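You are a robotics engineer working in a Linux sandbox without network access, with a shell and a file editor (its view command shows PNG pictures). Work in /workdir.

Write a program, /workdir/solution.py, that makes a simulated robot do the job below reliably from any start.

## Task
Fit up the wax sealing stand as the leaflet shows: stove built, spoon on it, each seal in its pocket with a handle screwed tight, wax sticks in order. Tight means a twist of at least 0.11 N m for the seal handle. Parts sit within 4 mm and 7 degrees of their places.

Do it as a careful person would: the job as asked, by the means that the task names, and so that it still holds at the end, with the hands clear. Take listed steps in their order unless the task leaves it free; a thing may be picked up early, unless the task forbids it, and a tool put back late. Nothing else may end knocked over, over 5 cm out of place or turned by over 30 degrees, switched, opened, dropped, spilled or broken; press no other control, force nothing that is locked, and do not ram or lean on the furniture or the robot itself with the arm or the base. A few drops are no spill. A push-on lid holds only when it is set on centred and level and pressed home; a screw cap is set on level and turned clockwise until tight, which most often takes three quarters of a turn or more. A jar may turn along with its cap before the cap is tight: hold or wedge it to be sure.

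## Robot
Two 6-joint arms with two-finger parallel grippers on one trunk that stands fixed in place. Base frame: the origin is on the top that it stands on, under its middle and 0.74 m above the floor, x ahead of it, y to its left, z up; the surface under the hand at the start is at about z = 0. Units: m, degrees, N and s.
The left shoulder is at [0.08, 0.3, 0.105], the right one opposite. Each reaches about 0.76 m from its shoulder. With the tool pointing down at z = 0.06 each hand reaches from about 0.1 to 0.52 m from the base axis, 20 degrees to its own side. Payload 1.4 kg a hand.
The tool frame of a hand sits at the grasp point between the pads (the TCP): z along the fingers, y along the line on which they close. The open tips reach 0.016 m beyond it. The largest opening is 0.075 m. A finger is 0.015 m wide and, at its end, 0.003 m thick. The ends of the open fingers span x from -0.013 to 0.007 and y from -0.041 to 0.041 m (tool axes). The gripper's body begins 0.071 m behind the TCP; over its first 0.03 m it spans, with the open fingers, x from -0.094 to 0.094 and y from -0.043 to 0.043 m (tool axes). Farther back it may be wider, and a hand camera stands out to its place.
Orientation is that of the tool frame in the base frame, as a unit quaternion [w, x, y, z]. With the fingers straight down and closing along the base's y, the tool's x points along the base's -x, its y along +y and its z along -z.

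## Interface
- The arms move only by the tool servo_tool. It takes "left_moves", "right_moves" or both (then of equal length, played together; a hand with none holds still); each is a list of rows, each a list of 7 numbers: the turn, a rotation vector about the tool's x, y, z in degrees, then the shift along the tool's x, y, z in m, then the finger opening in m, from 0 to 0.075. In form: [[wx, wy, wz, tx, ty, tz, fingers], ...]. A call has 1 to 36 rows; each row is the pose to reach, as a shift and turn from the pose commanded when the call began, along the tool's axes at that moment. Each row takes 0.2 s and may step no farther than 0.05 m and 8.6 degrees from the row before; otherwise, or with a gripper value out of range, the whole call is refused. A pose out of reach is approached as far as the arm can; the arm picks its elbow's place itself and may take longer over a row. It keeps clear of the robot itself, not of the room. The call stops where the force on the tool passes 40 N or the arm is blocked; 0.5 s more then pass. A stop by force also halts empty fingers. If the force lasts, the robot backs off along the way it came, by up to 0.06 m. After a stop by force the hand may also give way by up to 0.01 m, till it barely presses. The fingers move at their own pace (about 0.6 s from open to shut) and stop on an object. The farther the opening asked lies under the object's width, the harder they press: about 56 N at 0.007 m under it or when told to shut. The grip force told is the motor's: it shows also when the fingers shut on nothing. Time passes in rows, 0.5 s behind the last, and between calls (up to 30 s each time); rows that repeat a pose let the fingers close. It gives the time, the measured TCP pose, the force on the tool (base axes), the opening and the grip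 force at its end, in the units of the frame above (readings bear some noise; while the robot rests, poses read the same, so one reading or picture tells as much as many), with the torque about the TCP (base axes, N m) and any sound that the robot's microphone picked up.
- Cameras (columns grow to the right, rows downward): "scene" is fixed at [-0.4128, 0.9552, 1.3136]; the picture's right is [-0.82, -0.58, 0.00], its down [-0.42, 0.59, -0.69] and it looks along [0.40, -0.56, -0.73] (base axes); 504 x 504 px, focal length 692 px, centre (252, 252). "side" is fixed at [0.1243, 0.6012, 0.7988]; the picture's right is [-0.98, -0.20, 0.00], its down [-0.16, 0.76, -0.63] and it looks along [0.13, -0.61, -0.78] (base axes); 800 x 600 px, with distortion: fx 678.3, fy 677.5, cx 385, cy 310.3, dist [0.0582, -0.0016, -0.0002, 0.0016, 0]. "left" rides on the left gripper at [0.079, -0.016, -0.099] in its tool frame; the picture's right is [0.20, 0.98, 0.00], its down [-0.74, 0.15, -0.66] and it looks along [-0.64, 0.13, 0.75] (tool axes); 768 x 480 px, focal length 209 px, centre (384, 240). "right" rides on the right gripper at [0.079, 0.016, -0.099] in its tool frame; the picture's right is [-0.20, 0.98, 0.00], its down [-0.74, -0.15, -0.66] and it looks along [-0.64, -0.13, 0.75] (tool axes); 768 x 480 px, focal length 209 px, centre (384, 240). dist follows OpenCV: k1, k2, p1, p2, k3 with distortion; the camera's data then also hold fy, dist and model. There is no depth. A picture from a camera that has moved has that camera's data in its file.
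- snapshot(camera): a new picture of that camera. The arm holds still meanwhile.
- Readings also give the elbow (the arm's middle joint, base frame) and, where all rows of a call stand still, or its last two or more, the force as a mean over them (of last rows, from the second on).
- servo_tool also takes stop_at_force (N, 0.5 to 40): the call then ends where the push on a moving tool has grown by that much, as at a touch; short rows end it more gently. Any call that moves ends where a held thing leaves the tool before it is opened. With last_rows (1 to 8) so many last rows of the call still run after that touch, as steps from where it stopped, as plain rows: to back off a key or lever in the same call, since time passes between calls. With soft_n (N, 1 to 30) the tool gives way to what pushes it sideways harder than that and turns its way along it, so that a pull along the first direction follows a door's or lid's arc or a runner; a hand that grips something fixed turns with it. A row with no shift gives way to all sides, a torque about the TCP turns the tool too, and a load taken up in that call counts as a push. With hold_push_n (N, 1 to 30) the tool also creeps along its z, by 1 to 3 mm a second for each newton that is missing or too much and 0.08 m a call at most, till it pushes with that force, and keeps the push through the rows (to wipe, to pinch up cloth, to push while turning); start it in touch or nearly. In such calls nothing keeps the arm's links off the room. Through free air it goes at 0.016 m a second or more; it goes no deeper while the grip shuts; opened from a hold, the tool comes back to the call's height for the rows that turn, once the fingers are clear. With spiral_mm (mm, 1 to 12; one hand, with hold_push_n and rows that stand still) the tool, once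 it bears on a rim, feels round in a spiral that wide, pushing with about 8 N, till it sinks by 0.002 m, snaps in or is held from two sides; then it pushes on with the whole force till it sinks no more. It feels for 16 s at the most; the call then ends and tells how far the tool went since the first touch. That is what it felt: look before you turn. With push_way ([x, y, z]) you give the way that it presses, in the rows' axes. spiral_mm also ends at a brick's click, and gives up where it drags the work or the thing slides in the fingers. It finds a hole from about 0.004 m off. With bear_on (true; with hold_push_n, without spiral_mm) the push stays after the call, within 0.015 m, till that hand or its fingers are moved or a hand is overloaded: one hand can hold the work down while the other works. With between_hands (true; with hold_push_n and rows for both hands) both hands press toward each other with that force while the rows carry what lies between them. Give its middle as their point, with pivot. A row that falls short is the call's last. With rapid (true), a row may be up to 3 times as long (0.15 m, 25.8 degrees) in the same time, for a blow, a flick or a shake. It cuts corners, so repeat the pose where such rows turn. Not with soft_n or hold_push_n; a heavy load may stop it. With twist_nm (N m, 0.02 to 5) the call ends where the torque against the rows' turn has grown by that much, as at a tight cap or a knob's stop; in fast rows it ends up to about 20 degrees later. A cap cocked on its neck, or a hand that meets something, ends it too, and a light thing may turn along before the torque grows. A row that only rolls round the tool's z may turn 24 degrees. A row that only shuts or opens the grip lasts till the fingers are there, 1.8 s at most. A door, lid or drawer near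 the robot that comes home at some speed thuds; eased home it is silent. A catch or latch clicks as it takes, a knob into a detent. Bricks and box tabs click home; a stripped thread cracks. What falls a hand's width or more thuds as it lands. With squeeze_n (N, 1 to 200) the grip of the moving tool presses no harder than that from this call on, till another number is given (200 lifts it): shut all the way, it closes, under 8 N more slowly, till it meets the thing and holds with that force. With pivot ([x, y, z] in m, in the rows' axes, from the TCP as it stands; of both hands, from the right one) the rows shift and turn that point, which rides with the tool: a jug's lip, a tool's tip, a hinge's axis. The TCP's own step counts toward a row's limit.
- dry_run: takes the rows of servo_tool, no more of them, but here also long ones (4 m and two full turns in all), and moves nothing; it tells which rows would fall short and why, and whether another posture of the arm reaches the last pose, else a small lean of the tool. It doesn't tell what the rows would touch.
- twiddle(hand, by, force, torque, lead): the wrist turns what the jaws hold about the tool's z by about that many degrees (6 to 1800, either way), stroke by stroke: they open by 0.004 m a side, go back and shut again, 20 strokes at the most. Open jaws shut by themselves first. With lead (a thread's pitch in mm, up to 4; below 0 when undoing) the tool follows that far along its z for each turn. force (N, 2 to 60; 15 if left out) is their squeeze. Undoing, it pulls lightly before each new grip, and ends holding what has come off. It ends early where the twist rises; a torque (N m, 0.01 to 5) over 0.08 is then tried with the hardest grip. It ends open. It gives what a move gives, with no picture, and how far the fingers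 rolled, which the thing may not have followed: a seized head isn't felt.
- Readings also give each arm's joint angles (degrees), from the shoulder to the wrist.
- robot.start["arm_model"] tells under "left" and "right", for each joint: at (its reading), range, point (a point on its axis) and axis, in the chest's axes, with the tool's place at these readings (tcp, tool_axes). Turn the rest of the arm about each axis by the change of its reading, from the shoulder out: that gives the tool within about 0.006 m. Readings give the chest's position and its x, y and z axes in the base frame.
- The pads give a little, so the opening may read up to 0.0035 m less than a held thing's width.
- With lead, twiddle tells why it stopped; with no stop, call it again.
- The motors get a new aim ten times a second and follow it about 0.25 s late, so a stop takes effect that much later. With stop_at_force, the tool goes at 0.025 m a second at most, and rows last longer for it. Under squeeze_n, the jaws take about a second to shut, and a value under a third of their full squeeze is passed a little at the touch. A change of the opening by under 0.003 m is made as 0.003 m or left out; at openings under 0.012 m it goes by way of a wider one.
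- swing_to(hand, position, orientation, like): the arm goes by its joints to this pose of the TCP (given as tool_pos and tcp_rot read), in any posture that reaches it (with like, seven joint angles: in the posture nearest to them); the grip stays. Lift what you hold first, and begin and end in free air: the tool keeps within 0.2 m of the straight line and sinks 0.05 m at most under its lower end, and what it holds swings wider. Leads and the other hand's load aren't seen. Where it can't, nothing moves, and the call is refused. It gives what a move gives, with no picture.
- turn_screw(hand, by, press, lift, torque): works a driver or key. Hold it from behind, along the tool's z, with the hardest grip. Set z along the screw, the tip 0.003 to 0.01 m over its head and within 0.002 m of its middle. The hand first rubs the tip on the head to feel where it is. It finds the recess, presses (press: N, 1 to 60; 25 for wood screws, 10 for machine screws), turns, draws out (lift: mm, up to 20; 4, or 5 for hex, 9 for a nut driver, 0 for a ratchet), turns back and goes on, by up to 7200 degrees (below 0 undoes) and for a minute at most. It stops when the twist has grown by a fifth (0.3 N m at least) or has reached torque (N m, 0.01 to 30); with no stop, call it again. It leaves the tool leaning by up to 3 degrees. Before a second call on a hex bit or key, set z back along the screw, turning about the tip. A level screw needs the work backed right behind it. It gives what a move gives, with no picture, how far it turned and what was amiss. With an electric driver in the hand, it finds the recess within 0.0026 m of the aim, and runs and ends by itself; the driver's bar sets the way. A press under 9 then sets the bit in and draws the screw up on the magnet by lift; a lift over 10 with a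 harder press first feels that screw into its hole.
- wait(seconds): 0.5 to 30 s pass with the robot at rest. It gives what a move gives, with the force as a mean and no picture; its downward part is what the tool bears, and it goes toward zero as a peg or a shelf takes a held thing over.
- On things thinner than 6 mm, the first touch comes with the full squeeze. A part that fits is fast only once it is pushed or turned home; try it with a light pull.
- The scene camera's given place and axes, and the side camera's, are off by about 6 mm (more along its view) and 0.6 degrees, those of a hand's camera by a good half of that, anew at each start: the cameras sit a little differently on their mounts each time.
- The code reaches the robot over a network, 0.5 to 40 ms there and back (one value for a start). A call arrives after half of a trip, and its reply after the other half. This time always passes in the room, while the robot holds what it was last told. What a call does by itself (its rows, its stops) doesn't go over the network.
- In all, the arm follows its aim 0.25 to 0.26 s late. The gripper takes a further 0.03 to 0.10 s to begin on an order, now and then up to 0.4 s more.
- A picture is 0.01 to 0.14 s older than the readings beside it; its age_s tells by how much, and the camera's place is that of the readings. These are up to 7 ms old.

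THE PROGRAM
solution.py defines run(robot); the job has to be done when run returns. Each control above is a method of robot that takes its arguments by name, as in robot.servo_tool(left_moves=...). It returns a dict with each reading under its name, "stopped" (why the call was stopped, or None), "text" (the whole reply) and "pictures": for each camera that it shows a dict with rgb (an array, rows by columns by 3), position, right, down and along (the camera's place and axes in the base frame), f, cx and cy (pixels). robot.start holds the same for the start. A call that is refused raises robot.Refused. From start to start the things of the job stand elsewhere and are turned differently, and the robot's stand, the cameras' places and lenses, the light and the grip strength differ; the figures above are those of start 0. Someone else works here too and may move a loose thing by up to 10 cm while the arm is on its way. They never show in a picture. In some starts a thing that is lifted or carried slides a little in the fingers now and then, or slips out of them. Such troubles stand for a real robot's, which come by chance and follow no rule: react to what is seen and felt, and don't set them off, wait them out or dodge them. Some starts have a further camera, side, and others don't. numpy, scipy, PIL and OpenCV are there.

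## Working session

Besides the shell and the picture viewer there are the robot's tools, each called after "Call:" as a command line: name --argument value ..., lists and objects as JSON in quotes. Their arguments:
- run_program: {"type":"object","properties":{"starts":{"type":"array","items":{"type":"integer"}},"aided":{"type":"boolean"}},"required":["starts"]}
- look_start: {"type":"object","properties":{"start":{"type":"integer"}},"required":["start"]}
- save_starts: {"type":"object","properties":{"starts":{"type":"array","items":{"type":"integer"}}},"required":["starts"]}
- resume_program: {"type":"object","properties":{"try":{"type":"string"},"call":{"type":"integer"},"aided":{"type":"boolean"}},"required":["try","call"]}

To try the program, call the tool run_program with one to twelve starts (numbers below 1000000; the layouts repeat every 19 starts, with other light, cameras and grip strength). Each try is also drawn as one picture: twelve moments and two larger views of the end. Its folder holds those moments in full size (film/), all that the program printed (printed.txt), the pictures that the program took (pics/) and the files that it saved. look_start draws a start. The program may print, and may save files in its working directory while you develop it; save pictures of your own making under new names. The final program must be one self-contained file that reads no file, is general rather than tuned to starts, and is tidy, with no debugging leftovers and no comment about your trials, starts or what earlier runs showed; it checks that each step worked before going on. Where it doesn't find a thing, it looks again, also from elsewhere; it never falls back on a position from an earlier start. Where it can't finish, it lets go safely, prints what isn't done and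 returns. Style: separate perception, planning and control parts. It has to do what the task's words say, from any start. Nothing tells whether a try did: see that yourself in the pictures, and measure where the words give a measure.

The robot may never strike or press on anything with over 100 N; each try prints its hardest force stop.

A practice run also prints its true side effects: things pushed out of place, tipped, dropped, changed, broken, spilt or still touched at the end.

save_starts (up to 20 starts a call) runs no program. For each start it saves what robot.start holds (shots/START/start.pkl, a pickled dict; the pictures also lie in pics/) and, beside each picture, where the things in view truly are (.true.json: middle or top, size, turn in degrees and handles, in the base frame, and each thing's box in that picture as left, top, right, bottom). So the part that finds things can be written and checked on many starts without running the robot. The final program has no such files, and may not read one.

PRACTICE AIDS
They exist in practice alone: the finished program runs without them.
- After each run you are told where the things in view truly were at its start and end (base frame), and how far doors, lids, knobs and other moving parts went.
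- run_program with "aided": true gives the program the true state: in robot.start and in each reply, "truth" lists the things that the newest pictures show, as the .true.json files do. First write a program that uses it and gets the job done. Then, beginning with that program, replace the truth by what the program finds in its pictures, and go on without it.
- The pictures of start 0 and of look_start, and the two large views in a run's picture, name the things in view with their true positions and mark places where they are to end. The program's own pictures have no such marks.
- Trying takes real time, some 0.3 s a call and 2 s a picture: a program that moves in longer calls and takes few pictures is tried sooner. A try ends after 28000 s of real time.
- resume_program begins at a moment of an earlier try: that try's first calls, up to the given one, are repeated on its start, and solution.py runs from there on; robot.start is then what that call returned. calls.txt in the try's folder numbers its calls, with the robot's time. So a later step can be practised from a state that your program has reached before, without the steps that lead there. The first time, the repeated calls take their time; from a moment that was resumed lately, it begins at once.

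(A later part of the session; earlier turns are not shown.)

```bash
cd /workdir && cat src/30_fit.py src/35_scene.py src/37_find.py
```

```text
def match_edges(shape, pose, picture, camera, reach, screens):
    """A shape's edge points in view, the pixels where they are seen, their normals and their strengths."""
    points, directions = shape.outline(carry(inv(pose), camera[:3, 3]))
    outer = carry(pose, points)
    pixels, tangents, _ = picture.edge_frames(outer, directions @ pose[:3, :3].T, camera)
    shown = picture.within(picture.free, pixels) & ((outer - camera[:3, 3]) @ camera[:3, 2] > 0.02)
    for screen, place in screens:
        if shown.any():
            shown[shown] = ~screen.crosses(carry(inv(place), outer[shown]), carry(inv(place), camera[:3, 3]))
    if not shown.any():
        return points[shown], pixels[shown], pixels[shown], np.zeros(0)
    seen, strengths = find_steps(picture.rgb, pixels[shown], tangents[shown], reach, grey=0.3)
    return points[shown], seen, normals_of(tangents[shown]), strengths


@dataclass
class Fit:
    pose: np.ndarray
    covariance: np.ndarray
    count: int      # edge points in view
    support: float  # the share of them that the pictures bear out


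def fit_shape(shape, guess, covariance, views, screens=(), play=0.0005, reaches=(4, 3, 2, 1.5), start=None):
    """Fit a shape's edges to views, given as pictures with camera poses that may each be off by some play.
    Screens are shapes that may hide it."""
    stiffness = block_diag(np.linalg.inv(covariance), np.eye(3 * len(views)) / play ** 2)
    pose, offsets = guess if start is None else start, np.zeros((len(views), 3))
    for reach in reaches:
        matches = [match_edges(shape, pose, picture, shifted(camera, offset), reach, screens)
                   for (picture, camera), offset in zip(views, offsets)]
        levers, strengths = np.vstack([match[0] for match in matches]), np.concatenate([match[3] for match in matches])
        for scale in (reach / 2, reach / 3, reach / 4):
            errors, slopes = zip(*[picture.misfit(shifted(camera, offset), carry(pose, points), seen, normals)
                                   for (picture, camera), offset, (points, seen, normals, _)
                                   in zip(views, offsets, matches)])
            by_views = block_diag(*[slope[:, :3] for slope in slopes])
            errors, slopes = np.concatenate(errors), -np.vstack(slopes)[:, :3]
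            slopes = np.c_[slopes, np.cross(levers @ pose[:3, :3].T, slopes), by_views]
            weighted = slopes.T * (robust_weights(errors, scale) * np.clip(strengths / 0.15 - 0.3, 0, 1) / 6)
            left = np.linalg.inv(weighted @ slopes + stiffness)
            step = -left @ (weighted @ errors + stiffness @ np.r_[gap(pose, guess), offsets.ravel()])
            pose, offsets = nudged(pose, step[:6]), offsets + step[6:].reshape(-1, 3)
    borne_out = np.clip(strengths / 0.1 - 0.4, 0, 1) * np.exp(-(errors / 0.9) ** 2)
    return Fit(pose, left[:6, :6], len(errors), borne_out.sum() / (len(errors) + 3))


SLIDES = raised(np.outer([0.004, 0.008, 0.012, 0.016, 0.02], [1, -1]).ravel())


def fit_in_hand(kind, pose, views, screens, tries):
    """Two fits of a held part, all in the tool's frame: where it was, and the best of some tries as if it had slid."""
    def play(slide, turn):
        covariance = doubt([slide, 0.0003, slide], [0.5, turn, 0.5], lever=-pose[:3, 3])
        if kind.roller is not None:
            covariance += doubt([0] * 3, [2 * turn, 0, 0], pose[:3, :3], pose[:3, :3] @ kind.roller)
        return covariance

    def better(fit, margin):
        return fit.support > best.support + margin and fit.count > 0.7 * kept.count

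    kept = best = fit_shape(kind.shape, pose, play(0.0007, 1.5), views, screens, 0.0001)
    if kept.support > 0.75 or not tries:
        return kept, best
    loose, draws = play(0.004, 8), np.random.default_rng(0)
    for _ in range(tries):
        step = draws.multivariate_normal(np.zeros(6), loose / 2) * draws.choice([0.4, 1])
        reaches = (8, 5, 3, 2, 1.5)[draws.integers(3):]
        fit = fit_shape(kind.shape, pose, loose, views, screens, 0.0001, reaches, nudged(best.pose, step))
        best = fit if better(fit, 0) else best
    if kind.rack:  # only its ends tell whether a rod has slid along itself
        fits = [fit_shape(kind.shape, slid, play(0.001, 3), views, screens, 0.0001) for slid in best.pose @ SLIDES]
        best = max((fit for fit in fits if better(fit, 0.035)), key=attrgetter('support'), default=best)
    return kept, best


class Scene:
    """Where everything is believed to be."""

    def __init__(self):
        self.landmarks = Landmarks()
        self.leaflet = leaflet_shape(LEAFLET_WIDTH + 2 * LEAFLET_PLAY), np.eye(4)
        self.robot = frame(np.r_[-STAND_AHEAD, 0])
        self.unseen = [(UNSEEN_SHAPE, np.eye(4))]
        # Parts that are sought together are found in this order, the plainest first.
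        kinds = *STICKS.values(), *[LEG] * 3, *[HANDLE] * 3, SPOON, PLATE, *SEALS.values(), TEA_LIGHT
        self.parts = [Part(kind) for kind in kinds]

    @property
    def stand(self):
        return level_frame(*self.landmarks.stand)

    def pose(self, part):
        return self.stand @ part.pose if part.seat else part.pose

    def lose(self, part, last):
        part.pose, part.seat, part.last, part.tight = None, None, last, False

    def occupant(self, seat):
        return next((part for part in self.parts if part.seat is seat), None)

    def covered(self, part):
        return any(other.seat and part.seat in other.seat.covers for other in self.parts)

    def accept(self, part, seat):
        """Count a loose part as seated if it is where a seat would have it."""
        exact = None if part.pose is None else seat.snapped(inv(self.stand) @ part.pose)
        if exact is not None:
            part.pose, part.doubt, part.seat = exact, seat.doubt, seat
        return exact is not None

    def loose(self, without=()):
        """The shapes and poses of the parts that lie or sit somewhere."""
        return [(part.kind.shape, self.pose(part)) for part in self.parts
                if part.pose is not None and part not in without]

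    def bodies(self, without=()):
        """Everything to keep clear of, with the lost parts where they were last."""
        lost = [(part.kind.shape, part.last) for part in self.parts if part.last is not None]
        return [(BOARD_SHAPE, np.eye(4)), (STAND_SHAPE, self.stand), (ROBOT_SHAPE, self.robot),
                (SURROUNDS_SHAPE, np.eye(4)), self.leaflet] + self.unseen + lost + self.loose(without)

    def ground(self, margin):
        """Points just over the open ground, up to a margin around the board."""
        xs, ys = (np.arange(low - margin, high + margin + 1e-3, 0.04) for low, high in zip(BOARD[2], BOARD[0]))
        points = at_height(np.array(list(itertools.product(xs, ys))), 0)
        points[:, 2] = np.maximum(self.floor(points), BOARD_TOP) + 0.005
        covered = (points[:, 0] > LEAFLET_FOOT[0] - 0.02) & (np.abs(points[:, 1]) < LEAFLET_WIDTH / 2)
        return points[~covered & (ROBOT_SHAPE.distance(carry(inv(self.robot), points)) > 0.01)]

    def floor(self, points):
        """The height of the table, the board, a rack or the stand under points."""
        beside_holes = np.abs(points[..., :1] - RACK_XS).min(-1) > 0.009
        on_racks = (over(RACKS[0], points) | over(RACKS[1], points)) & beside_holes
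        on_stand = over(STAND, carry(inv(self.stand), points))
        return np.select([on_stand, on_racks, over(BOARD, points)], [STAND_TOP, RACK_TOP, BOARD_TOP])

    def dropped(self, kind, poses):
        """Poses raised or lowered till the part touches the floor."""
        corners = carry(poses, kind.shape.corners[::1 + len(kind.shape.corners) // 60])
        return shifted(poses, (self.floor(corners) - corners[..., 2]).max(-1)[..., None] * Z)

    def screens(self, pose, without=()):
        """What may hide something at a pose from the camera."""
        near = [body for body in self.loose(without) if np.linalg.norm(body[1][:3, 3] - pose[:3, 3]) < 0.13]
        return [(FITTINGS_SHAPE, np.eye(4)), (STAND_SHAPE, self.stand)] + near

    def examine(self, kind, pose, covariance, pictures, without=()):
        """Fit a part that is supposed to be at a pose."""
        views = [(picture, picture.pose) for picture in pictures]
        return fit_shape(kind.shape, pose, covariance, views, self.screens(pose, without))

    def track(self, part, pictures):
        """Refine a part's pose by pictures; it is lost if they belie it, or if it has left its seat."""
        kind, pose, seat = part.kind, self.pose(part), part.seat
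        fit = self.examine(kind, pose, part.doubt, sharpest(pictures, kind, pose), [part])
        log('    track', kind.name, fmt(gap(kind.aligned(fit.pose, pose), pose)), fit.count, '%.2f' % fit.support)
        if fit.count >= 20:
            part.pose, part.seat = kind.aligned(fit.pose, pose), None
            if fit.support < (seat or kind).borne_out or seat and not self.accept(part, seat):
                self.lose(part, pose)

    def place_leaflet(self, pictures):
        """Find how far the leaflet stands to the side, by the dark drawing near its foot."""
        shifts = np.arange(-LEAFLET_PLAY, LEAFLET_PLAY, 0.002)
        ys = shifts[:, None, None] + LEAFLET_DRAWING[:, None] + np.outer([1, -1], [-0.006, 0.006])
        rows = LEAFLET_FOOT + np.outer(np.linspace(0.12, 0.24, 6), LEAFLET_TOP - LEAFLET_FOOT)
        points = (rows + np.multiply.outer(ys, Y)[..., None, :]).reshape(-1, 3)
        total, count = np.zeros((2, len(shifts), 2))
        for picture in pictures:
            pixels = picture.project(points)
            shown = picture.within(picture.free, pixels) & ~STAND_SHAPE.crosses(points, picture.pose[:3, 3])
            column, row = np.clip(pixels.round(), 0, picture.size - 1).astype(int).T
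            values = np.where(shown, picture.brightness[row, column], np.nan).reshape(*ys.shape, -1)
            steps = values[:, :, 0] - values[:, :, 1]
            total, count = total + np.nansum(steps, -1), count + np.isfinite(steps).sum(-1)
        contrast = (total / (count + 3)).min(1)
        log('leaflet', shifts[contrast.argmax()], contrast.max(), np.median(contrast))
        if contrast.max() > 0.4:
            self.leaflet = leaflet_shape(LEAFLET_WIDTH + 0.015), frame(shifts[contrast.argmax()] * Y)


class Finder:
    """Finds parts in located pictures: their colours suggest poses, and their edges settle them."""

    # A point that is seen against a backdrop of some tint lies before it only above this height.
    TOPS = np.array([{'walnut': STAND_TOP, 'beech': RACK_TOP, 'hidden': np.inf}.get(name, -np.inf) for name in TINT])

    LIKENESS = np.array([[1 if a == b else 0.4 if {a, b} in AKIN else -0.3 for a in TINT] for b in TINT])

    def __init__(self, scene, pictures):
        self.scene, self.pictures, self.draws = scene, pictures, np.random.default_rng(len(pictures))
        self.grounds = [self.empty_ground(picture) for picture in pictures]
        self.claim(scene.loose())

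    def empty_ground(self, picture):
        """The tint that each pixel would have with no parts about."""
        ground = np.full(picture.hand.shape, TINT['white'], np.uint8)
        ground[picture.patch(at_height(BOARD, BOARD_TOP))] = TINT['board']
        ground[picture.patch(at_height(BOARD_LABEL, BOARD_TOP))] = TINT['white']
        ground[picture.silhouette([(FITTINGS_SHAPE, np.eye(4))]) > 0] = TINT['beech']
        ground[picture.silhouette([(STAND_SHAPE, self.scene.stand)]) > 0] = TINT['walnut']
        hidden = cv2.morphologyEx(ground, cv2.MORPH_GRADIENT, np.ones((3, 3))) | 1 - picture.free
        hidden |= picture.silhouette([(ROBOT_SHAPE, self.scene.robot), self.scene.leaflet])
        hidden[[0, -1]], hidden[:, [0, -1]] = 1, 1
        near = picture.patch(at_height(ring(0.3) + picture.pose[:2, 3], 0)) & picture.patch(at_height(TABLE, 0))
        ground[(hidden > 0) | ~near] = TINT['hidden']
        return ground

    def claim(self, bodies):
        for picture, ground in zip(self.pictures, self.grounds):
            ground[cv2.dilate(picture.silhouette(bodies), np.ones((3, 3))) > 0] = TINT['hidden']

    def votes(self, kind, poses):
        """For each pose and spot, the sum of the pictures' votes for it, and the number of pictures that see it."""
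        points, tints = carry(poses, kind.spots[:, :3]), kind.spots[:, 3].astype(int)
        total, count = np.zeros((2, *points.shape[:2]))
        for picture, ground in zip(self.pictures, self.grounds):
            near = np.linalg.norm(poses[:, :2, 3] - picture.pose[:2, 3], axis=1) < 0.33
            pixels = np.clip(picture.project(points[near]).round(), 0, picture.size - 1).astype(int)
            seen, rim, behind = (image[pixels[..., 1], pixels[..., 0]] for image in (*picture.tints, ground))
            shown = points[near, :, 2] > self.TOPS[behind]
            votes = np.where(seen == behind, -1.0 * (seen != tints), self.LIKENESS[seen, tints])
            total[near] += shown * np.where(tints == TINT['rim'], 2.0 * rim - 1, votes)
            count[near] += shown
        return total, count

    def colour(self, kind, poses):
        """How well the colours bear out poses, from -1 to 1."""
        total, count = self.votes(kind, poses)
        return (total / (count + 0.6)).sum(1) / np.maximum((count > 0).sum(1), 0.7 * len(kind.spots))

    def suggest(self, kind, rest):
        """Poses at rest that put one of the kind's spots on a pixel of its tint."""
        poses = [np.zeros((0, 4, 4))]
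        for (picture, ground), tint in itertools.product(zip(self.pictures, self.grounds), np.unique(kind.spots[:, 3])):
            marked = (picture.tints[0] == tint) & (ground != tint) & (ground != TINT['hidden'])
            _, patches, sizes, _ = cv2.connectedComponentsWithStats(marked.astype(np.uint8))
            pixels = np.argwhere(patches)
            if len(pixels):
                chances = 1 / (sizes[patches[patches > 0], cv2.CC_STAT_AREA] + 400)
                count = min(len(pixels), 8000 // len(self.pictures))
                pixels = self.draws.choice(pixels, count, p=chances / chances.sum())
                yaws, tilts = self.draws.uniform(0, 2 * np.pi, count), self.draws.normal(size=(count, 3)) ** 3
                drawn = frame(rotation=rot(tilts.clip(-4, 4) * rad([6, 6, 0])) @ spin(Z, yaws)) @ rest
                spot = carry(drawn, self.draws.choice(kind.spots[kind.spots[:, 3] == tint, None, :3], count))[:, 0]
                level = np.maximum(self.TOPS[ground[tuple(pixels.T)]], BOARD_TOP)
                place = picture.on_level(pixels[:, ::-1], (level + spot[:, 2])[:, None])
                poses.append(self.scene.dropped(kind, shifted(drawn, place - spot)))
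        return np.concatenate(poses)

    def polish(self, kind, poses):
        """Shake poses, keeping for each what the colours like best."""
        for size in (1, 0.7, 0.35) if len(poses) else ():
            steps = size * self.draws.normal(size=(60, len(poses), 6)) * np.r_[0.004, 0.004, 0, rad([9, 9, 12])]
            steps[0], steps[:30, :, 3:5] = 0, 0
            middles = carry(poses, kind.middle)
            tries = frame(middles + steps[..., :3], rot(steps[..., 3:])) @ frame(-middles) @ poses
            tries = self.scene.dropped(kind, tries.reshape(-1, 4, 4))
            scores = (self.colour(kind, tries) - 0.15 * kind.lean(tries)).reshape(steps.shape[:2])
            poses = tries.reshape(-1, len(poses), 4, 4)[scores.argmax(0), np.arange(len(poses))]
        return poses

    def best(self, kind, poses, count, least):
        """The poses that the colours like best, no two of them alike."""
        scores, chosen = self.colour(kind, poses), []
        middles = carry(poses, kind.middle)
        while len(chosen) < count and scores.max(initial=-1) > least:
            chosen.append(scores.argmax())
            scores[np.linalg.norm(middles - middles[chosen[-1]], axis=1) < 0.012] = -1
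        return poses[chosen]

    def levelled(self, kind, pose):
        """The rest on level ground that is nearest to a pose."""
        up = pose[:3, :3] @ kind.nearest_up(pose)
        return self.scene.dropped(kind, turned(pose, turn_between(up, Z), carry(pose, kind.middle)))

    def shaken(self, kind, pose):
        turn = pose[:3, :3] @ (self.draws.normal(size=3) * np.minimum(0.006 / kind.reach, rad(20)))
        return shifted(turned(pose, turn, carry(pose, kind.middle)), self.draws.normal(size=3) * [0.002, 0.002, 0.001])

    def fit_loose(self, kind, pose):
        """Settle a rough pose by the edges: at rest on level ground, unless it fits clearly better tilted or aloft."""
        def fit_resting(guess):
            guess = self.levelled(kind, guess)
            return self.scene.examine(kind, guess, kind.doubt(guess, [0.003, 0.003, 0.0004], [0.5, 0.5, 6]), pictures)

        def fit_free(guess):
            return self.scene.examine(kind, guess, kind.doubt(guess, [0.003, 0.003, 0.002], [8] * 3), pictures)

        pictures, support = sharpest(self.pictures, kind, pose), attrgetter('support')
        level = fit_resting(pose)
        if 0.2 < level.support < 0.6:  # a block looks much the same from each side
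            bulk = carry(level.pose, kind.spots[:, :3].mean(0))
            guesses = [turned(level.pose, turn * Z, bulk) for turn in rad([90, 180, 270])]
            level = max(level, *map(fit_resting, guesses), key=support)
        for k in range(10):
            if 0.04 * (k - 2) < level.support < 0.72 - 0.015 * k:
                level = max(level, fit_resting(self.shaken(kind, (pose, level.pose)[k % 2])), key=support)
        best = max(level, fit_free(pose), key=support)
        for k in range(36):
            if min(0.025 * (k - 4), 0.36) < best.support < 0.7 - 0.004 * k:
                start = (pose, best.pose, level.pose, best.pose)[k % 4]
                best = max(best, fit_free(self.shaken(kind, start)), key=support)
        if kind.rack and 0.3 < best.support < 0.75:  # only its ends tell how far along itself a rod lies
            best = max(best, *map(fit_free, best.pose @ SLIDES), key=support)
        level = max(level, fit_resting(best.pose), key=support)
        aloft = abs(self.scene.dropped(kind, best.pose)[2, 3] - best.pose[2, 3]) > 0.002
        best = best if best.support > level.support + 0.06 + 0.06 * aloft else level
        return self.right_way_round(best, pictures) if kind is LEG and abs(best.pose[2, 2]) < 0.7 else best

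    def right_way_round(self, fit, pictures):
        """The fit of a lying leg, turned end for end if its pin shows better at the other end."""
        def pin_support(pose):
            views, screens = [(picture, picture.pose) for picture in pictures], self.scene.screens(pose)
            return fit_shape(LEG_PIN, pose, LEG.doubt(pose, [0.0005] * 3, [0.5] * 3), views,
                             screens + [(LEG.shape, pose)], 0.0003, (2, 1.5)).support

        reverses = fit.pose @ raised([0.061, 0.065, 0.069]) @ frame(rotation=spin(X, np.pi))
        pose = max(fit.pose, *reverses, key=pin_support)
        if pose is fit.pose:
            return fit
        return self.scene.examine(LEG, pose, LEG.doubt(pose, [0.001] * 3, [1] * 3), pictures)

    def fit_seated(self, seat):
        """Fit a part in a seat, unless it fits clearly better stuck above it or askew."""
        kind, pose = seat.kind, self.scene.stand @ seat.pose
        pictures = sharpest(self.pictures, kind, pose)
        fits = [self.scene.examine(kind, shifted(pose, -drop * Z), seat.doubt, pictures) for drop in {0, seat.thread}]
        fits = [(0, fit) for fit in fits if fit.support > seat.borne_out]
        for rise in np.arange(0.004, seat.depth + 0.003, 0.003):
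            stuck = shifted(pose, rise * Z)
            fits.append((0.05, self.scene.examine(kind, stuck, seat.doubt, pictures)))
            fits += [(0.1, self.scene.examine(kind, guess, kind.doubt(guess, [0.002] * 3, [6] * 3), pictures))
                     for guess in (self.shaken(kind, stuck) for _ in range(4))]
        return max(fits, key=lambda option: option[1].support - option[0])[1]

    def fits(self, kind):
        """Fits of a kind of part: in a seat or the rack, where one was last seen, then at rest anywhere."""
        lasts = [part.last for part in self.scene.parts if part.kind is kind and part.last is not None]
        for seat in SEATS:
            apart = [np.linalg.norm((last - self.scene.stand @ seat.pose)[:2, 3]) for last in lasts]
            if seat.kind is kind and not self.scene.occupant(seat) and min(apart, default=1) < 0.04:
                yield self.fit_seated(seat)
        stored = self.best(kind, kind.stores, 3, 0)
        for pose in stored:
            covariance = doubt([0.0004] * 3, [2, 2, 2], lever=0.008 * Z)
            yield self.scene.examine(kind, pose, covariance, sharpest(self.pictures, kind, pose))
        known = self.best(kind, np.reshape([*stored, *lasts], (-1, 4, 4)), 3, 0)
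        yield from (self.fit_loose(kind, pose) for pose in [*known, *self.polish(kind, known)])
        for rest in kind.rests:
            poses = self.suggest(kind, rest)
            for count in (40, 10):
                poses = self.polish(kind, self.best(kind, poses, count, -0.3))
            yield from (self.fit_loose(kind, pose) for pose in self.best(kind, poses, 4, 0.15))

    def is_usual(self, kind, pose):
        """Whether a part sits in a seat, stands in its rack, or rests in its usual way."""
        homes = [self.scene.stand @ seat.pose for seat in SEATS if seat.kind is kind] + list(kind.stores)
        return (any(kind.near(pose, home, 0.005, 5) for home in homes)
                or not kind.rack and kind.lean(pose) < rad(3) and abs((pose - kind.rests[0])[2, 2]) < 0.3)

    def likeliest(self, kind):
        """How sure the surest sighting of a part of a kind is (0 if there is none), and its fit."""
        best = (0, None)
        for fit in self.fits(kind):
            colour, usual = self.colour(kind, fit.pose[None])[0], self.is_usual(kind, fit.pose)
            seated = any(seat.snapped(inv(self.scene.stand) @ fit.pose) is not None
                         for seat in SEATS if seat.kind is kind)
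            colour += 0.4 * (seated and fit.support > 0.55)  # little of it shows against the parts beneath
            log('     ', kind.name, (carry(fit.pose, kind.middle) * 1e3).round(), fit.pose[2, :3], fit.count, '%.2f %.2f' % (fit.support, colour), usual)
            if fit.support > BORNE_OUT + 0.02 and colour > 0.25:
                best = max(best, (fit.support * np.sqrt(colour) - 0.06 * (not usual), fit), key=itemgetter(0))
            if best[0] > (0.38 if kind.rack else 0.5):
                break
        return best

    def find(self, parts):
        """Give poses to those of some lost parts that the pictures show. Parts that look alike vie for a sighting."""
        for _, group in itertools.groupby(parts, lambda part: part.kind.name.split()[-1]):
            group, sightings = list(group), {}
            while group:
                sightings = {kind: sightings.get(kind) or self.likeliest(kind)
                             for kind in dict.fromkeys(part.kind for part in group)}
                kind, (sure, fit) = max(sightings.items(), key=lambda item: item[1][0])
                if sure <= 0:
                    break
                part = min((part for part in group if part.kind is kind),
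                           key=lambda part: 0.1 if part.last is None else np.linalg.norm((part.last - fit.pose)[:3, 3]))
                lying = frame(rotation=spin(Z, heading(fit.pose[:3, 2]))) @ LYING
                part.pose, part.last = kind.aligned(fit.pose, lying), None
                part.doubt = fit.covariance + kind.doubt(fit.pose, [0.0004, 0.0004, 0.0002], [0.2, 0.2, 1])
                group.remove(part)
                self.claim([(kind.shape, fit.pose)])
                sightings = {kind: (sure, other) for kind, (sure, other) in sightings.items()
                             if sure <= 0 or np.linalg.norm((other.pose - fit.pose)[:3, 3]) > 0.03}
```

```bash
cd /workdir && cat src/45_plan.py
```

```text
class Relief:
    """The height of everything over the table, widened by a series of margins."""

    CORNER, SIZE = np.array([-0.6, -0.7]), np.array([1000, 1400])  # a pixel is a millimetre
    MARGINS = np.array([0, 1, 2, 3, 4, 6, 9, 13, 20])

    def __init__(self, bodies):
        pieces = [carry(pose, solid.rings[k:k + 2].reshape(-1, 3)) for shape, pose in bodies
                  for solid in shape.solids for k in range(len(solid.rings) - 1)]
        heights = np.zeros(self.SIZE, np.float32)
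        for piece in sorted(pieces, key=lambda piece: piece[:, 2].max()):
            hull = cv2.convexHull((16000 * (piece[:, :2] - self.CORNER)[:, ::-1]).astype(np.int32))
            cv2.fillConvexPoly(heights, hull, float(piece[:, 2].max()), shift=4)
        layers = []
        for margin in range(self.MARGINS[-1] + 1):
            if margin in self.MARGINS:
                layers.append(heights)
            brush = cv2.getStructuringElement(cv2.MORPH_RECT if margin % 2 else cv2.MORPH_CROSS, (3, 3))
            heights = cv2.dilate(heights, brush)
        self.layers = np.stack(layers, -1)

    def clearance(self, points, drop=0.0):
        """How far each set of points, lowered by drop, is sideways from whatever is higher; negative inside things."""
        index = np.clip((1000 * (points[..., :2] - self.CORNER)).round().astype(int), 0, self.SIZE - 1)
        free = self.layers[index[..., 0], index[..., 1]] <= points[..., 2:] - drop
        return 1e-3 * np.r_[-1, self.MARGINS][free.all(-2).sum(-1)]

    def tightness(self, tools, links, openings, drop=0.0, wanted=0.0):
        """How hemmed in the hand is: 0 with room to spare, 1 in touch."""
        fingers = np.concatenate([on_finger(FINGER, side, 0) + side * np.multiply.outer(openings, Y / 2)[..., None, :]
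                                  for side in (-1, 1)], -2)
        fingers = carry(tools, fingers)
        tips = np.tile(FINGER[:, 2] > -0.005, 2)
        groups = [(fingers[:, tips], -0.0005, 0.006), (fingers[:, ~tips], 0.0, 0.009),
                  (carry(tools, HAND), 0.006, 0.02), (carry(links, WRIST), 0.01, 0.02)]
        grazing = 0.4 * (self.clearance(fingers[:, tips], drop + 0.003) < 0)
        return np.max([grazing] + [1 - self.clearance(points, low + drop) / max(room, wanted)
                                   for points, low, room in groups], 0)


def backed(tools, distance):
    """Tool poses drawn back upward, in the plane of the pads."""
    closing = tools[..., :3, 1]
    return shifted(tools, distance * unit(Z - closing * closing[..., 2:]))


def rate(arm, tools, openings, relief, drop=0.0):
    """The cost of each tool pose for an arm; infinite where it is out of reach or too tight."""
    shape, tools = tools.shape[:-2], tools.reshape(-1, 4, 4)
    openings = np.broadcast_to(openings, shape).ravel()
    joints, links = arm.calibration.joints_for(tools)
    costs = np.full(len(tools), np.inf)
    for chunk in np.array_split(np.flatnonzero(arm.kinematics.room(joints) > rad(3)), len(tools) // 500 + 1):
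        tightness = relief.tightness(tools[chunk], links[chunk], openings[chunk], drop)
        strain = arm.kinematics.strain(joints[chunk])
        costs[chunk] = np.where((tightness < 0.7) & (strain < 4), 4 * tightness ** 2 + strain, np.inf)
    return costs.reshape(shape)


def joint_steps(start, end):
    count = int(np.abs((end - start) / rad([4, 4, 4, 6, 6, 7])).max()) + 1
    return np.linspace(start, end, count + 1)[1:]


def plan_route(arm, goal, opening, relief):
    """A path of joint vectors to a goal: up, across and down, high enough to pass over everything."""
    kinematics = arm.kinematics
    lowest = carry(arm.load.pose, arm.load.part.kind.shape.corners) if arm.load else [0.016 * Z]

    def cost(start, end, crossing):
        joints = np.linspace(start, end, 2 * len(joint_steps(start, end)) + 1)
        if kinematics.room(joints).min() < min(0, kinematics.room(arm.joints)):
            return np.inf
        tools = arm.calibration.predict(joints, 0)
        links, corners = arm.calibration.joints_for(tools)[1], carry(tools, lowest)
        total = 0.015 * len(joints) + 0.3 * kinematics.crowding(joints).sum()
        for drop, wanted, weight in [(0.0, 0.006, 20), (0.02, 0.02, 2)][:1 + crossing]:
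            tightness = relief.tightness(tools, links, opening, drop, wanted)
            total += weight * np.sum(np.maximum(tightness, 1 - relief.clearance(corners, drop) / wanted) ** 4)
        far = np.linalg.norm(tools[0, :2, 3] - tools[-1, :2, 3]) > 0.03
        return total + crossing * far * 100 * np.clip(STAND_TOP + 0.01 - corners[..., 2].min(-1), 0, None).sum()

    lifts = [(0, 0)] + [(rise, pull * rise) for rise in (0.025, 0.05, 0.09, 0.14) for pull in (0, 0.6)]
    ups, downs = ([(cost(end, top, False), top) for top in (kinematics.lifted(end, *lift) for lift in lifts)
                   if np.isfinite(top).all()] for end in (arm.joints, goal))
    best, path = np.inf, None
    pairs = sorted(itertools.product(ups, downs), key=lambda pair: pair[0][0] + pair[1][0])
    for (rising, up), (sinking, down) in pairs:
        total = rising + sinking + cost(up, down, True) if rising + sinking < best else np.inf
        if total < best:
            best, path = total, np.vstack([joint_steps(arm.joints, up), joint_steps(up, down), joint_steps(down, goal)])
    if path is None:
        raise Refusal('there is no free way for the arm')
    if best > 8: log('   route cost %.1f' % best)
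    return path


HOVER, FINGER_ROOM = 0.03, 0.006


@dataclass
class Plan:
    cost: float
    arm: 'Arm'
    grasp: np.ndarray   # the tool's pose in the part
    width: float
    room: float         # beside each finger on the way in
    target: np.ndarray  # the part's pose at the end


def rate_grasps(arm, tools, widths, relief, room=FINGER_ROOM, hover=HOVER):
    """The cost of gripping or letting go at tool poses, with the way in from above."""
    above = arm.calibration.joints_for(backed(tools, hover))[0]
    usable = (arm.kinematics.room(above) > rad(2)) & (np.abs(tools[..., 2, 1]) < 0.7)
    costs = np.where(usable, 3 * tools[..., 2, 1] ** 2, np.inf)
    costs[usable] += rate(arm, tools[usable], np.broadcast_to(widths, usable.shape)[usable] + 2 * room, relief)
    costs[np.isfinite(costs)] += arm.kinematics.strain(above[np.isfinite(costs)])
    return costs


def plan_move(arms, kind, pose, targets, relief):
    """The best arm, grasp and target to take a part from its pose to one of the targets; None if there is none."""
    plans = []
    for arm, (room, cost) in itertools.product(arms, [(FINGER_ROOM, 0), (FINGER_ROOM / 2, 1.5)]):
        taking = rate_grasps(arm, pose @ kind.grasps.tools, kind.grasps.widths, relief, room) + kind.grasps.costs + cost
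        usable = taking < min([plan.cost for plan in plans], default=np.inf)
        grasps = kind.grasps[usable]
        costs = taking[usable] + rate_grasps(arm, targets[:, None] @ grasps.tools, grasps.widths, relief)
        if np.isfinite(costs).any():
            target, k = np.unravel_index(costs.argmin(), costs.shape)
            plans.append(Plan(costs.min(), arm, grasps.tools[k], grasps.widths[k], room, targets[target]))
    return min(plans, key=lambda plan: plan.cost, default=None)


def free_places(kind, rests, relief):
    """Poses on free spots of the board, for a part that rests in one of some ways."""
    spots = frame([(x, y, BOARD_TOP) for x in np.arange(-0.18, 0.07, 0.04) for y in np.arange(-0.34, 0.35, 0.04)])
    places = (spots[:, None, None] @ turns(12)[:, None] @ rests).reshape(-1, 4, 4)
    corners = carry(places, kind.shape.corners) * [1, 1, 0]
    return places[over(BOARD, corners).all(1) & (relief.clearance(corners + 0.012 * Z) >= 0.02)]


def plan_aside(arm, relief):
    """A pose near by at which the held part can be put down, resting as usual if it can."""
    kind, grasp = arm.load.part.kind, inv(arm.load.pose)
    for rest in kind.rests:
        upward = (rest @ kind.symmetry @ grasp)[:, 2]
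        places = free_places(kind, rest @ kind.symmetry[[np.argmin(np.abs(upward[:, 1]) + upward[:, 2])]], relief)
        distances = np.linalg.norm((places - arm.held)[:, :2, 3], axis=1)
        costs = rate_grasps(arm, places @ grasp, arm.opening, relief) + 3 * distances
        if np.isfinite(costs).any():
            return places[costs.argmin()]
    raise Trouble(f'there is no place to put the {kind.name} down')


def plan_staging(arms, kind, pose, targets, relief):
    """A move to a free spot on the board from which the part can go to a target, or else to such a spot;
    None if there is none."""
    for rest in kind.rests:
        spots = free_places(kind, rest, relief)
        onward, upward = np.full(len(spots), np.inf), kind.grasps[(rest @ kind.grasps.tools)[:, 2, 2] < -0.5]
        for arm in arms:
            setting = rate_grasps(arm, targets[:, None] @ upward.tools, upward.widths, relief).min(0)
            grasps, setting = upward[np.isfinite(setting)], setting[np.isfinite(setting)]
            taking = rate_grasps(arm, spots[:, None] @ grasps.tools, grasps.widths, relief)
            onward = np.minimum(onward, (taking + setting + grasps.costs).min(1, initial=np.inf))
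        places = spots[np.argsort(onward)[:np.isfinite(onward).sum()], None] @ kind.symmetry
        for count in (20, 100, 500) if len(places) else ():
            if plan := plan_move(arms, kind, pose, places[:count].reshape(-1, 4, 4), relief):
                return plan
        targets = np.concatenate([targets, *places[:500:10]])
    return None


def plan_shove(arms, kind, pose, relief):
    """The arm and the tool poses with which the shut fingers push a hemmed-in part to where it can be gripped;
    None if there are none, or if it is not hemmed in."""
    def gripping(place):
        return min(rate_grasps(arm, place @ kind.grasps.tools, kind.grasps.widths, relief).min() for arm in arms)

    if np.isfinite(gripping(pose)):
        return None
    points, plans = carry(pose, kind.shape.points), [(np.inf, None)]
    core = points + 0.25 * (points.mean(0) - points) + 0.002 * Z
    for turn, length in itertools.product(turns(24), (0.04, 0.08, 0.13)):
        way = turn[:3, 0]
        shifts, end = np.outer(np.linspace(0, length + 0.025, 10), way), shifted(pose, length * way)
        if relief.clearance(core + shifts[:, None]).min() < 0 or not over(BOARD, carry(end, kind.middle)):
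            continue
        rear = points[points @ way < (points @ way).min() + 0.004].mean(0)
        places = frame(np.r_[rear[:2], points[:, 2].min()]) @ turn @ frame([(-0.012, y, 0) for y in (0, -0.004, 0.004)])
        strokes = shifted(pinches(places[:, None] @ turns(4)[1:], 0, -0.0025, 0.004, ANY_PITCH).tools[:, None], shifts)
        for arm in arms:
            costs = rate_grasps(arm, strokes, 0, relief, 0).max(1)
            if np.isfinite(costs).any():
                plans.append((costs.min() + gripping(end) + 10 * length, (arm, strokes[costs.argmin()])))
    return min(plans, key=itemgetter(0))[1]


def plan_lead(arm, seat, target, relief):
    """The direction in which the held part is best slid into its seat."""
    leads = carry(frame(rotation=(arm.scene.stand @ seat.pose)[:3, :3]), spin(Z, rad(seat.leads))[:, :, 0])
    tools = np.array([feeling_pose(target, seat, lead, 0, 0, 1) for lead in leads]) @ inv(arm.load.pose)
    costs = rate(arm, np.stack([tools, shifted(tools, 0.012 * Z)]), arm.opening, relief).sum(0)
    return leads[np.argsort(costs)[:max(1, np.isfinite(costs).sum())]]


def feeling_pose(target, seat, lead, ahead, height, lean):
    """The part's pose at the mouth of its seat: ahead along the lead, at a height, and at a share of its tilt."""
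    mouth = target[:3, 3] + (seat.depth + height) * Z + ahead * lead
    return frame(mouth, rot(np.cross(Z, lead) * seat.tilt * lean) @ target[:3, :3])


def camera_stations(arm):
    """Tool poses all over an arm's side of the table."""
    grid = itertools.product(rad(np.arange(-90, 91, 15)), np.arange(0.12, 0.45, 0.06), (0.06, 0.1, 0.15),
                             rad(np.arange(-100, 101, 25)), rad([-15, 0, 15, 30]))
    azimuths, radii, heights, rolls, pitches = np.transpose(list(grid))
    places = np.c_[arm.calibration.state[:2] + radii[:, None] * spin(Z, azimuths)[:, :2, 0], heights]
    return tool_pose(places, azimuths, pitches) @ frame(rotation=spin(Z, rolls))


def plan_side_views(arm, holder, relief):
    """Tool poses from which an arm sees the part in the holder's hand along the closing line, the best first."""
    kind = holder.load.part.kind
    tools, middle = camera_stations(arm), carry(holder.held, kind.middle / 2)
    eyes, pixels = carry(tools, arm.mount[:3, 3]), arm.blank.project(middle[None], tools @ arm.mount)[:, 0]
    balls = HAND_BALLS[HAND_BALLS[:, 3] > 0.01]
    hidden = (off_line(carry(holder.tool, balls[:, :3]), middle, eyes[:, None]) < balls[:, 3] + 0.01).any(1)
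    merits = np.abs(unit(eyes - middle) @ holder.tool[:3, 1]) / np.linalg.norm(eyes - middle, axis=1)
    in_view = arm.blank.within(cv2.erode(arm.blank.free, np.ones((91, 91)), borderValue=0), pixels)
    # Seen edge-on, a roll one way looks like a roll the other way.
    edge_on = (kind.roller is not None) & (unit(eyes - middle) @ holder.held[:3, 2] < 0.3)
    usable = (merits > 1.5) & ~hidden & ~edge_on & in_view
    tools, eyes, merits = tools[usable], eyes[usable], merits[usable]
    for shape, place in holder.scene.screens(holder.held, [holder.load.part]):
        feet = np.broadcast_to((inv(place) @ holder.held)[:3, 3], eyes.shape)
        merits[shape.crosses(feet, carry(inv(place), eyes))] /= 3
    merits -= 0.5 * rate(arm, tools, FULL_OPENING, relief, 0.025)
    merits[~(arm.kinematics.elbow_room(arm.calibration.joints_for(tools)[0]) > 0.02)] = -np.inf
    return tools[np.argsort(-merits)[:np.isfinite(merits).sum()]]


class Lookouts:
    """The tool poses from which the arms can take pictures, and which of some points each would show."""

    def __init__(self, arms, points, distance, relief):
        self.points, self.distance, columns = points, distance, []
        for arm in arms:
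            tools = camera_stations(arm)
            tools = tools[(np.linalg.norm(tools[:, None, :2, 3] - points[:, :2], axis=2) < 0.15).any(1)]
            costs = rate(arm, tools, FULL_OPENING, relief, 0.025)
            tools, costs = tools[np.isfinite(costs)], costs[np.isfinite(costs)]
            columns.append((np.full(len(tools), arm), tools, costs, arm.calibration.joints_for(tools)[0],
                            carry(tools, arm.mount[:3, 3]), arm.blank.shows(points, distance, tools @ arm.mount)))
        self.arms, self.tools, self.costs, self.joints, self.eyes, self.fresh = map(np.concatenate, zip(*columns))
        self.counts = np.zeros(len(points))

    def note(self, picture):
        """Count what a picture shows; from about the same side it need not be seen again."""
        shown = np.flatnonzero(picture.shows(self.points, self.distance))
        self.counts[shown] += 1
        apart = angle_between(self.eyes[:, None] - self.points[shown], picture.pose[:3, 3] - self.points[shown])
        self.fresh[:, shown] &= apart > rad(17)

    def next(self, arm, times, least):
        """The arm and pose that show the most of what is not yet seen so many times, for the least effort."""
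        gains = self.fresh @ np.clip(times - self.counts, 0, None)
        effort = 1 + self.costs + np.where(self.arms == arm, np.abs(self.joints - arm.joints).max(1), 6)
        if gains.max(initial=0) < least:
            return None, None
        best = np.argmax(np.where(gains >= least, gains / effort, 0))
        self.fresh[best] = False
        return self.arms[best], self.tools[best]


STROKE_STEPS = 64  # to a full turn
STROKE_ROOM = 0.01  # beside each finger on the way back


def plan_strokes(arms, axis, relief):
    """The arm and the longest clockwise arc of tool poses around a handle that stands at the pose axis."""
    best = (0, None, None)
    grasps = pinches(raised(0.055), 0.026, 0.008, 0.004, (10, 20, 30, 40))
    for arm, grasp in itertools.product(arms, grasps.tools):
        back = heading(arm.calibration.state[:2] - axis[:2, 3]) - heading(axis[:3, 0])
        tools = axis @ turns(STROKE_STEPS, back)[::-1] @ grasp
        costs = rate_grasps(arm, tools, 0.026, relief, STROKE_ROOM, 0.02)
        for first, count in itertools.product(range(STROKE_STEPS), range(7, 29)):
            arc = np.arange(first, min(first + count, STROKE_STEPS))
            merit = len(arc) - 4 * costs[arc].mean()
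            if best[1] is None and np.isfinite(merit) or merit > best[0] and best[1]:
                best = (merit, arm, inv(axis) @ tools[arc])
    return best[1:]
```

```bash
cd /workdir && cat tmp/b2013.py; echo ------; cat tmp/a2013.py 2>/dev/null; echo -----; cat tmp/loc.py; echo ------; cat tmp/stress2.py; echo -----; ls tmp/*.pkl; ls runs | tail -30
```

```text
import sys; sys.path.insert(0,'/workdir/tmp')
from loc import *
P,st=pickle.load(open('/workdir/tmp/a2013.pkl','rb'));sc=Scene();sc.landmarks.stand=st
seat=[s for s in SEATS if s.kind is HANDLE][1];T=sc.stand@seat.pose;print(T[:3,3]*1e3)
rng=np.random.default_rng(0)
def search(G,views,cov,n=60):
    best=None
    for k in range(n):
        f=fit_shape(HANDLE.shape,G,cov,views,(),.0001,(6,4,3,2,1.5),nudged(G,rng.multivariate_normal(np.zeros(6),cov/2)))
        if best is None or f.support>best.support: best=f
    return best
def show(n,H): print(n,'foot',((H[:3,3]-T[:3,3])*1e3).round(1),'axis',deg(H[:2,2]).round(1))
a,b=P['379_right'],P['384_left']
tool=a.pose@inv(a.mount);b.leave_out([carry(tool,on_finger(h,np.sign((inv(tool)@b.pose)[1,3]),.026)) for h in FINGER_HULLS]+[carry(tool,BODY_HULL)])
G=shifted(T,.022*Z);f=search(G,[(a,a.pose),(b,b.pose)],doubt([.004]*3,[8,8,1]));print(f.count,f.support);show('379',f.pose)
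C=inv(a.pose)@f.pose;print('in tool',(inv(tool)@f.pose).round(4)[:3,2:]*[1,1e3])
ims=[]
for n in ['376_right','379_right','384_left','389_right','391_right','393_right','397_right']:
    p=P[n];H=f.pose if 'left' in n else p.pose@C
    if 'right' in n:
        g=search(H,[(p,p.pose)],HANDLE.doubt(H,[.002]*3,[4,4,1]),20);show(n,H);show('   own %.2f'%g.support,g.pose)
    c=carry(H,.012*Z);size=209*.07/np.linalg.norm(c-p.pose[:3,3])
    S=sc.stand@[s for s in SEATS if 'hexagon' in s.kind.name][0].pose
    ims.append(label(cv2.resize(crop(p,c,size,400/size,[(HANDLE.shape,H,(0,255,0)),(SEALS['hexagon'].shape,S,(255,0,0))]),(400,400)),n))
grid(ims[1:],3,'/workdir/tmp/v.png')
------
import sys; sys.path.insert(0,'/workdir/tmp')
from loc import *
sc=Scene();sc.landmarks.doubt_stand(.002);P={}
for n in ['401_right','407_right','373_right','376_right','379_right','384_left','389_right','391_right','393_right','397_right','399_right']:
    p=P[n]=load('029_start2013',n,[.407,.04],.026 if 'right' in n and n<'397' else .05 if n<'400' and 'right' in n else .075,sc);print(n,p.located,fmt(gap(p.pose,p.raw)),sc.landmarks.stand*1e3,flush=True)
pickle.dump((P,sc.landmarks.stand),open('/workdir/tmp/a2013.pkl','wb'))
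-----
import sys,os,json; sys.path.insert(0,'/workdir')
from ds3 import *
import main
main.log=lambda *a:0
def load(run,name,S,opening,sc,bodies=()):
    d=f'/workdir/runs/{run}/pics/';j=json.load(open(d+name+'.json'));side=name.split('_')[1]
    j['rgb']=cv2.imread(d+name+'.png')[...,::-1]
    sg=1 if side=='right' else -1
    M=frame([.0789,.016*sg,-.0991],rot(rotvec(np.array([[-.2*sg,.98,0],[-.74,-.15*sg,-.66],[-.64,-.13*sg,.75]]).T)))
    p=Picture(j,M,opening)
    G=frame(np.array(j['position'])-np.r_[S,0],rot(rotvec(np.array([j['right'],j['down'],j['along']]).T)))
    best=None
    for k in range(3):
        sp=np.r_[[.012]*3,rad([4]*3)]
        R_=Landmarks.search(p,G,sp*(1+.3*k))
        cov=np.diag(np.r_[[.005]*3,rad([1.5]*3)]**2)
        f=sc.landmarks.locate(p,R_,cov,list(bodies))
        if f: p.pose=nudged(R_,f[0]);p.located=True;p.raw=G;return p
    p.pose=R_;p.located=False;p.raw=G;return p
------
import sys,os,re; sys.path.insert(0,'/workdir')
from xp import *
m=re.search(r'start(\d+)',os.getcwd());N=int(m[1]) if m else 0
rng=np.random.default_rng(N)
RODS=N%2==0
main.SEATS[:]=[s for s in SEATS if (s.kind.rack if RODS else 'seal' in s.kind.name)]
DONE=set()
class Opener:
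    def __init__(s,robot,w): s.r=robot;s.w=w;s.Refused=robot.Refused
    def __getattr__(s,n): return getattr(s.r,n)
    def servo_tool(s,**k):
        for key in k:
            if key.endswith('_moves'):
                for row in k[key][-6:]: row[6]=s.w
        return s.r.servo_tool(**k)
_ins=main.Worker.insert
def insert(s,arm,seat,turn):
    part=arm.load.part;n=seat.kind.name
    if part not in DONE and (RODS or seat.kind is HANDLE):
        DONE.add(part)
        T=shifted(s.scene.stand@seat.pose@turn,(seat.depth+.012)*Z)@inv(arm.load.pose)
        if RODS:
            path=plan_route(arm,arm.path_of(T),arm.fingers,Relief(s.scene.bodies()))
            k=int(rng.integers(3,6));r=arm.robot;arm.robot=Opener(r,min(.075,arm.opening+.014))
            try: arm.follow(path[:k])
            finally: arm.robot=r
        else:
            rl=Relief(s.scene.bodies());best=[]
            for _ in range(300):
                side=rng.integers(2);g=.031
                xy,a,way=[([-.068-g,rng.uniform(-.12,.1)],np.pi/2,X),([rng.uniform(-.05,.05),-.14-g],0,Y)][side]
                P=shifted(level_frame(*xy,a+np.pi*rng.integers(2))@HANDLE.rests[0],BOARD_TOP*Z)@HANDLE.symmetry
                if rl.clearance(carry(P[0],HANDLE.shape.points))<.002: continue
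                c=rate_grasps(arm,P@inv(arm.load.pose),arm.opening,rl,.003)
                if np.isfinite(c).any(): best.append((c.min()+rng.uniform(0,1),P[c.argmin()],way))
            if not best: say('no jam place');return _ins(s,arm,seat,turn)
            _,P,way=min(best,key=lambda b:b[0]);s.set_down(arm,P)
            if part.pose is not None:
                c=carry(part.pose,.04*Z);rl=Relief(s.scene.bodies([part]));wall=-.068 if way[0] else -.14
                d=wall-.0245-(c@way-.025)
                places=frame(np.r_[c[:2],BOARD_TOP]-.025*way,spin(Z,heading(way)))@turns(2,rad(90))
                st=shifted(pinches(places,0,-.004,.006,ANY_PITCH).tools[:,None],np.outer(np.linspace(0,max(d+.008,.004),3),way))
                cs=np.array([rate_grasps(a,st,0,rl,0).max(1) for a in s.arms])
                if np.isfinite(cs).any():
                    i,k=np.unravel_index(cs.argmin(),cs.shape);s.shove(part,s.arms[i],st[k])
            say('INJECT jam');raise Trouble('injected jam')
        say('INJECT drop',n,arm.held[:3,3]*1e3)
        arm.grip(0,seat.kind.squeeze)
        raise Trouble('injected drop')
    return _ins(s,arm,seat,turn)
main.Worker.insert=insert
def tighten(s,handle): handle.tight=True
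main.Worker.tighten=tighten
def cap(job):
    TROUBLES.append(1)
    if float(main.now(job).split('/')[0])>1900: raise RuntimeError('dev cap')
main.dev_cap=cap
main.print=lambda *a,**k: None if not k and 'Trouble' in str(a[0]) else print(*a,**k)
@wrapped
def run(robot):
    Job(robot).do()
-----
tmp/a2013.pkl
tmp/a2022.pkl
tmp/ba.pkl
tmp/bad_handle.pkl
tmp/bad_leg.pkl
tmp/bad_light.pkl
tmp/bad_plate.pkl
tmp/bad_seal.pkl
tmp/bad_spoon.pkl
tmp/bad_stick.pkl
tmp/col.pkl
tmp/ds.pkl
tmp/edge_024_start2001.pkl
tmp/edge_024_start2004.pkl
tmp/edge_024_start2007.pkl
tmp/edge_024_start2010.pkl
tmp/fing.pkl
tmp/gt0.pkl
tmp/gt1.pkl
tmp/init3003.pkl
tmp/legdir.pkl
tmp/loc_005_start0.pkl
tmp/loc_005_start1.pkl
tmp/loc_005_start14.pkl
tmp/loc_005_start6.pkl
tmp/sa.pkl
tmp/sb.pkl
tmp/sc.pkl
tmp/scene_019_start47.pkl
tmp/scene_019_start48.pkl
tmp/scene_019_start52.pkl
tmp/scene_019_start56.pkl
tmp/scene_020_start49.pkl
tmp/scene_020_start50.pkl
tmp/scene_020_start71.pkl
tmp/scene_020_start75.pkl
tmp/shares.pkl
tmp/tea_024_start2000.pkl
tmp/tea_024_start2001.pkl
tmp/tea_024_start2003.pkl
tmp/tea_024_start2004.pkl
tmp/tea_024_start2005.pkl
tmp/tea_024_start2007.pkl
tmp/tea_024_start2009.pkl
tmp/tea_024_start2010.pkl
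026_start3006
026_start3007
027_start3012
027_start3013
027_start3014
027_start3015
027_start3016
027_start3017
027_start3018
027_start3020
028_start3013
028_start3015
028_start3016
028_start3017
028_start3019
028_start3022
028_start3024
028_start3026
029_start2012
029_start2013
029_start2014
029_start2015
029_start2016
029_start2017
029_start2018
029_start2019
029_start2020
029_start2021
029_start2022
029_start2023
```

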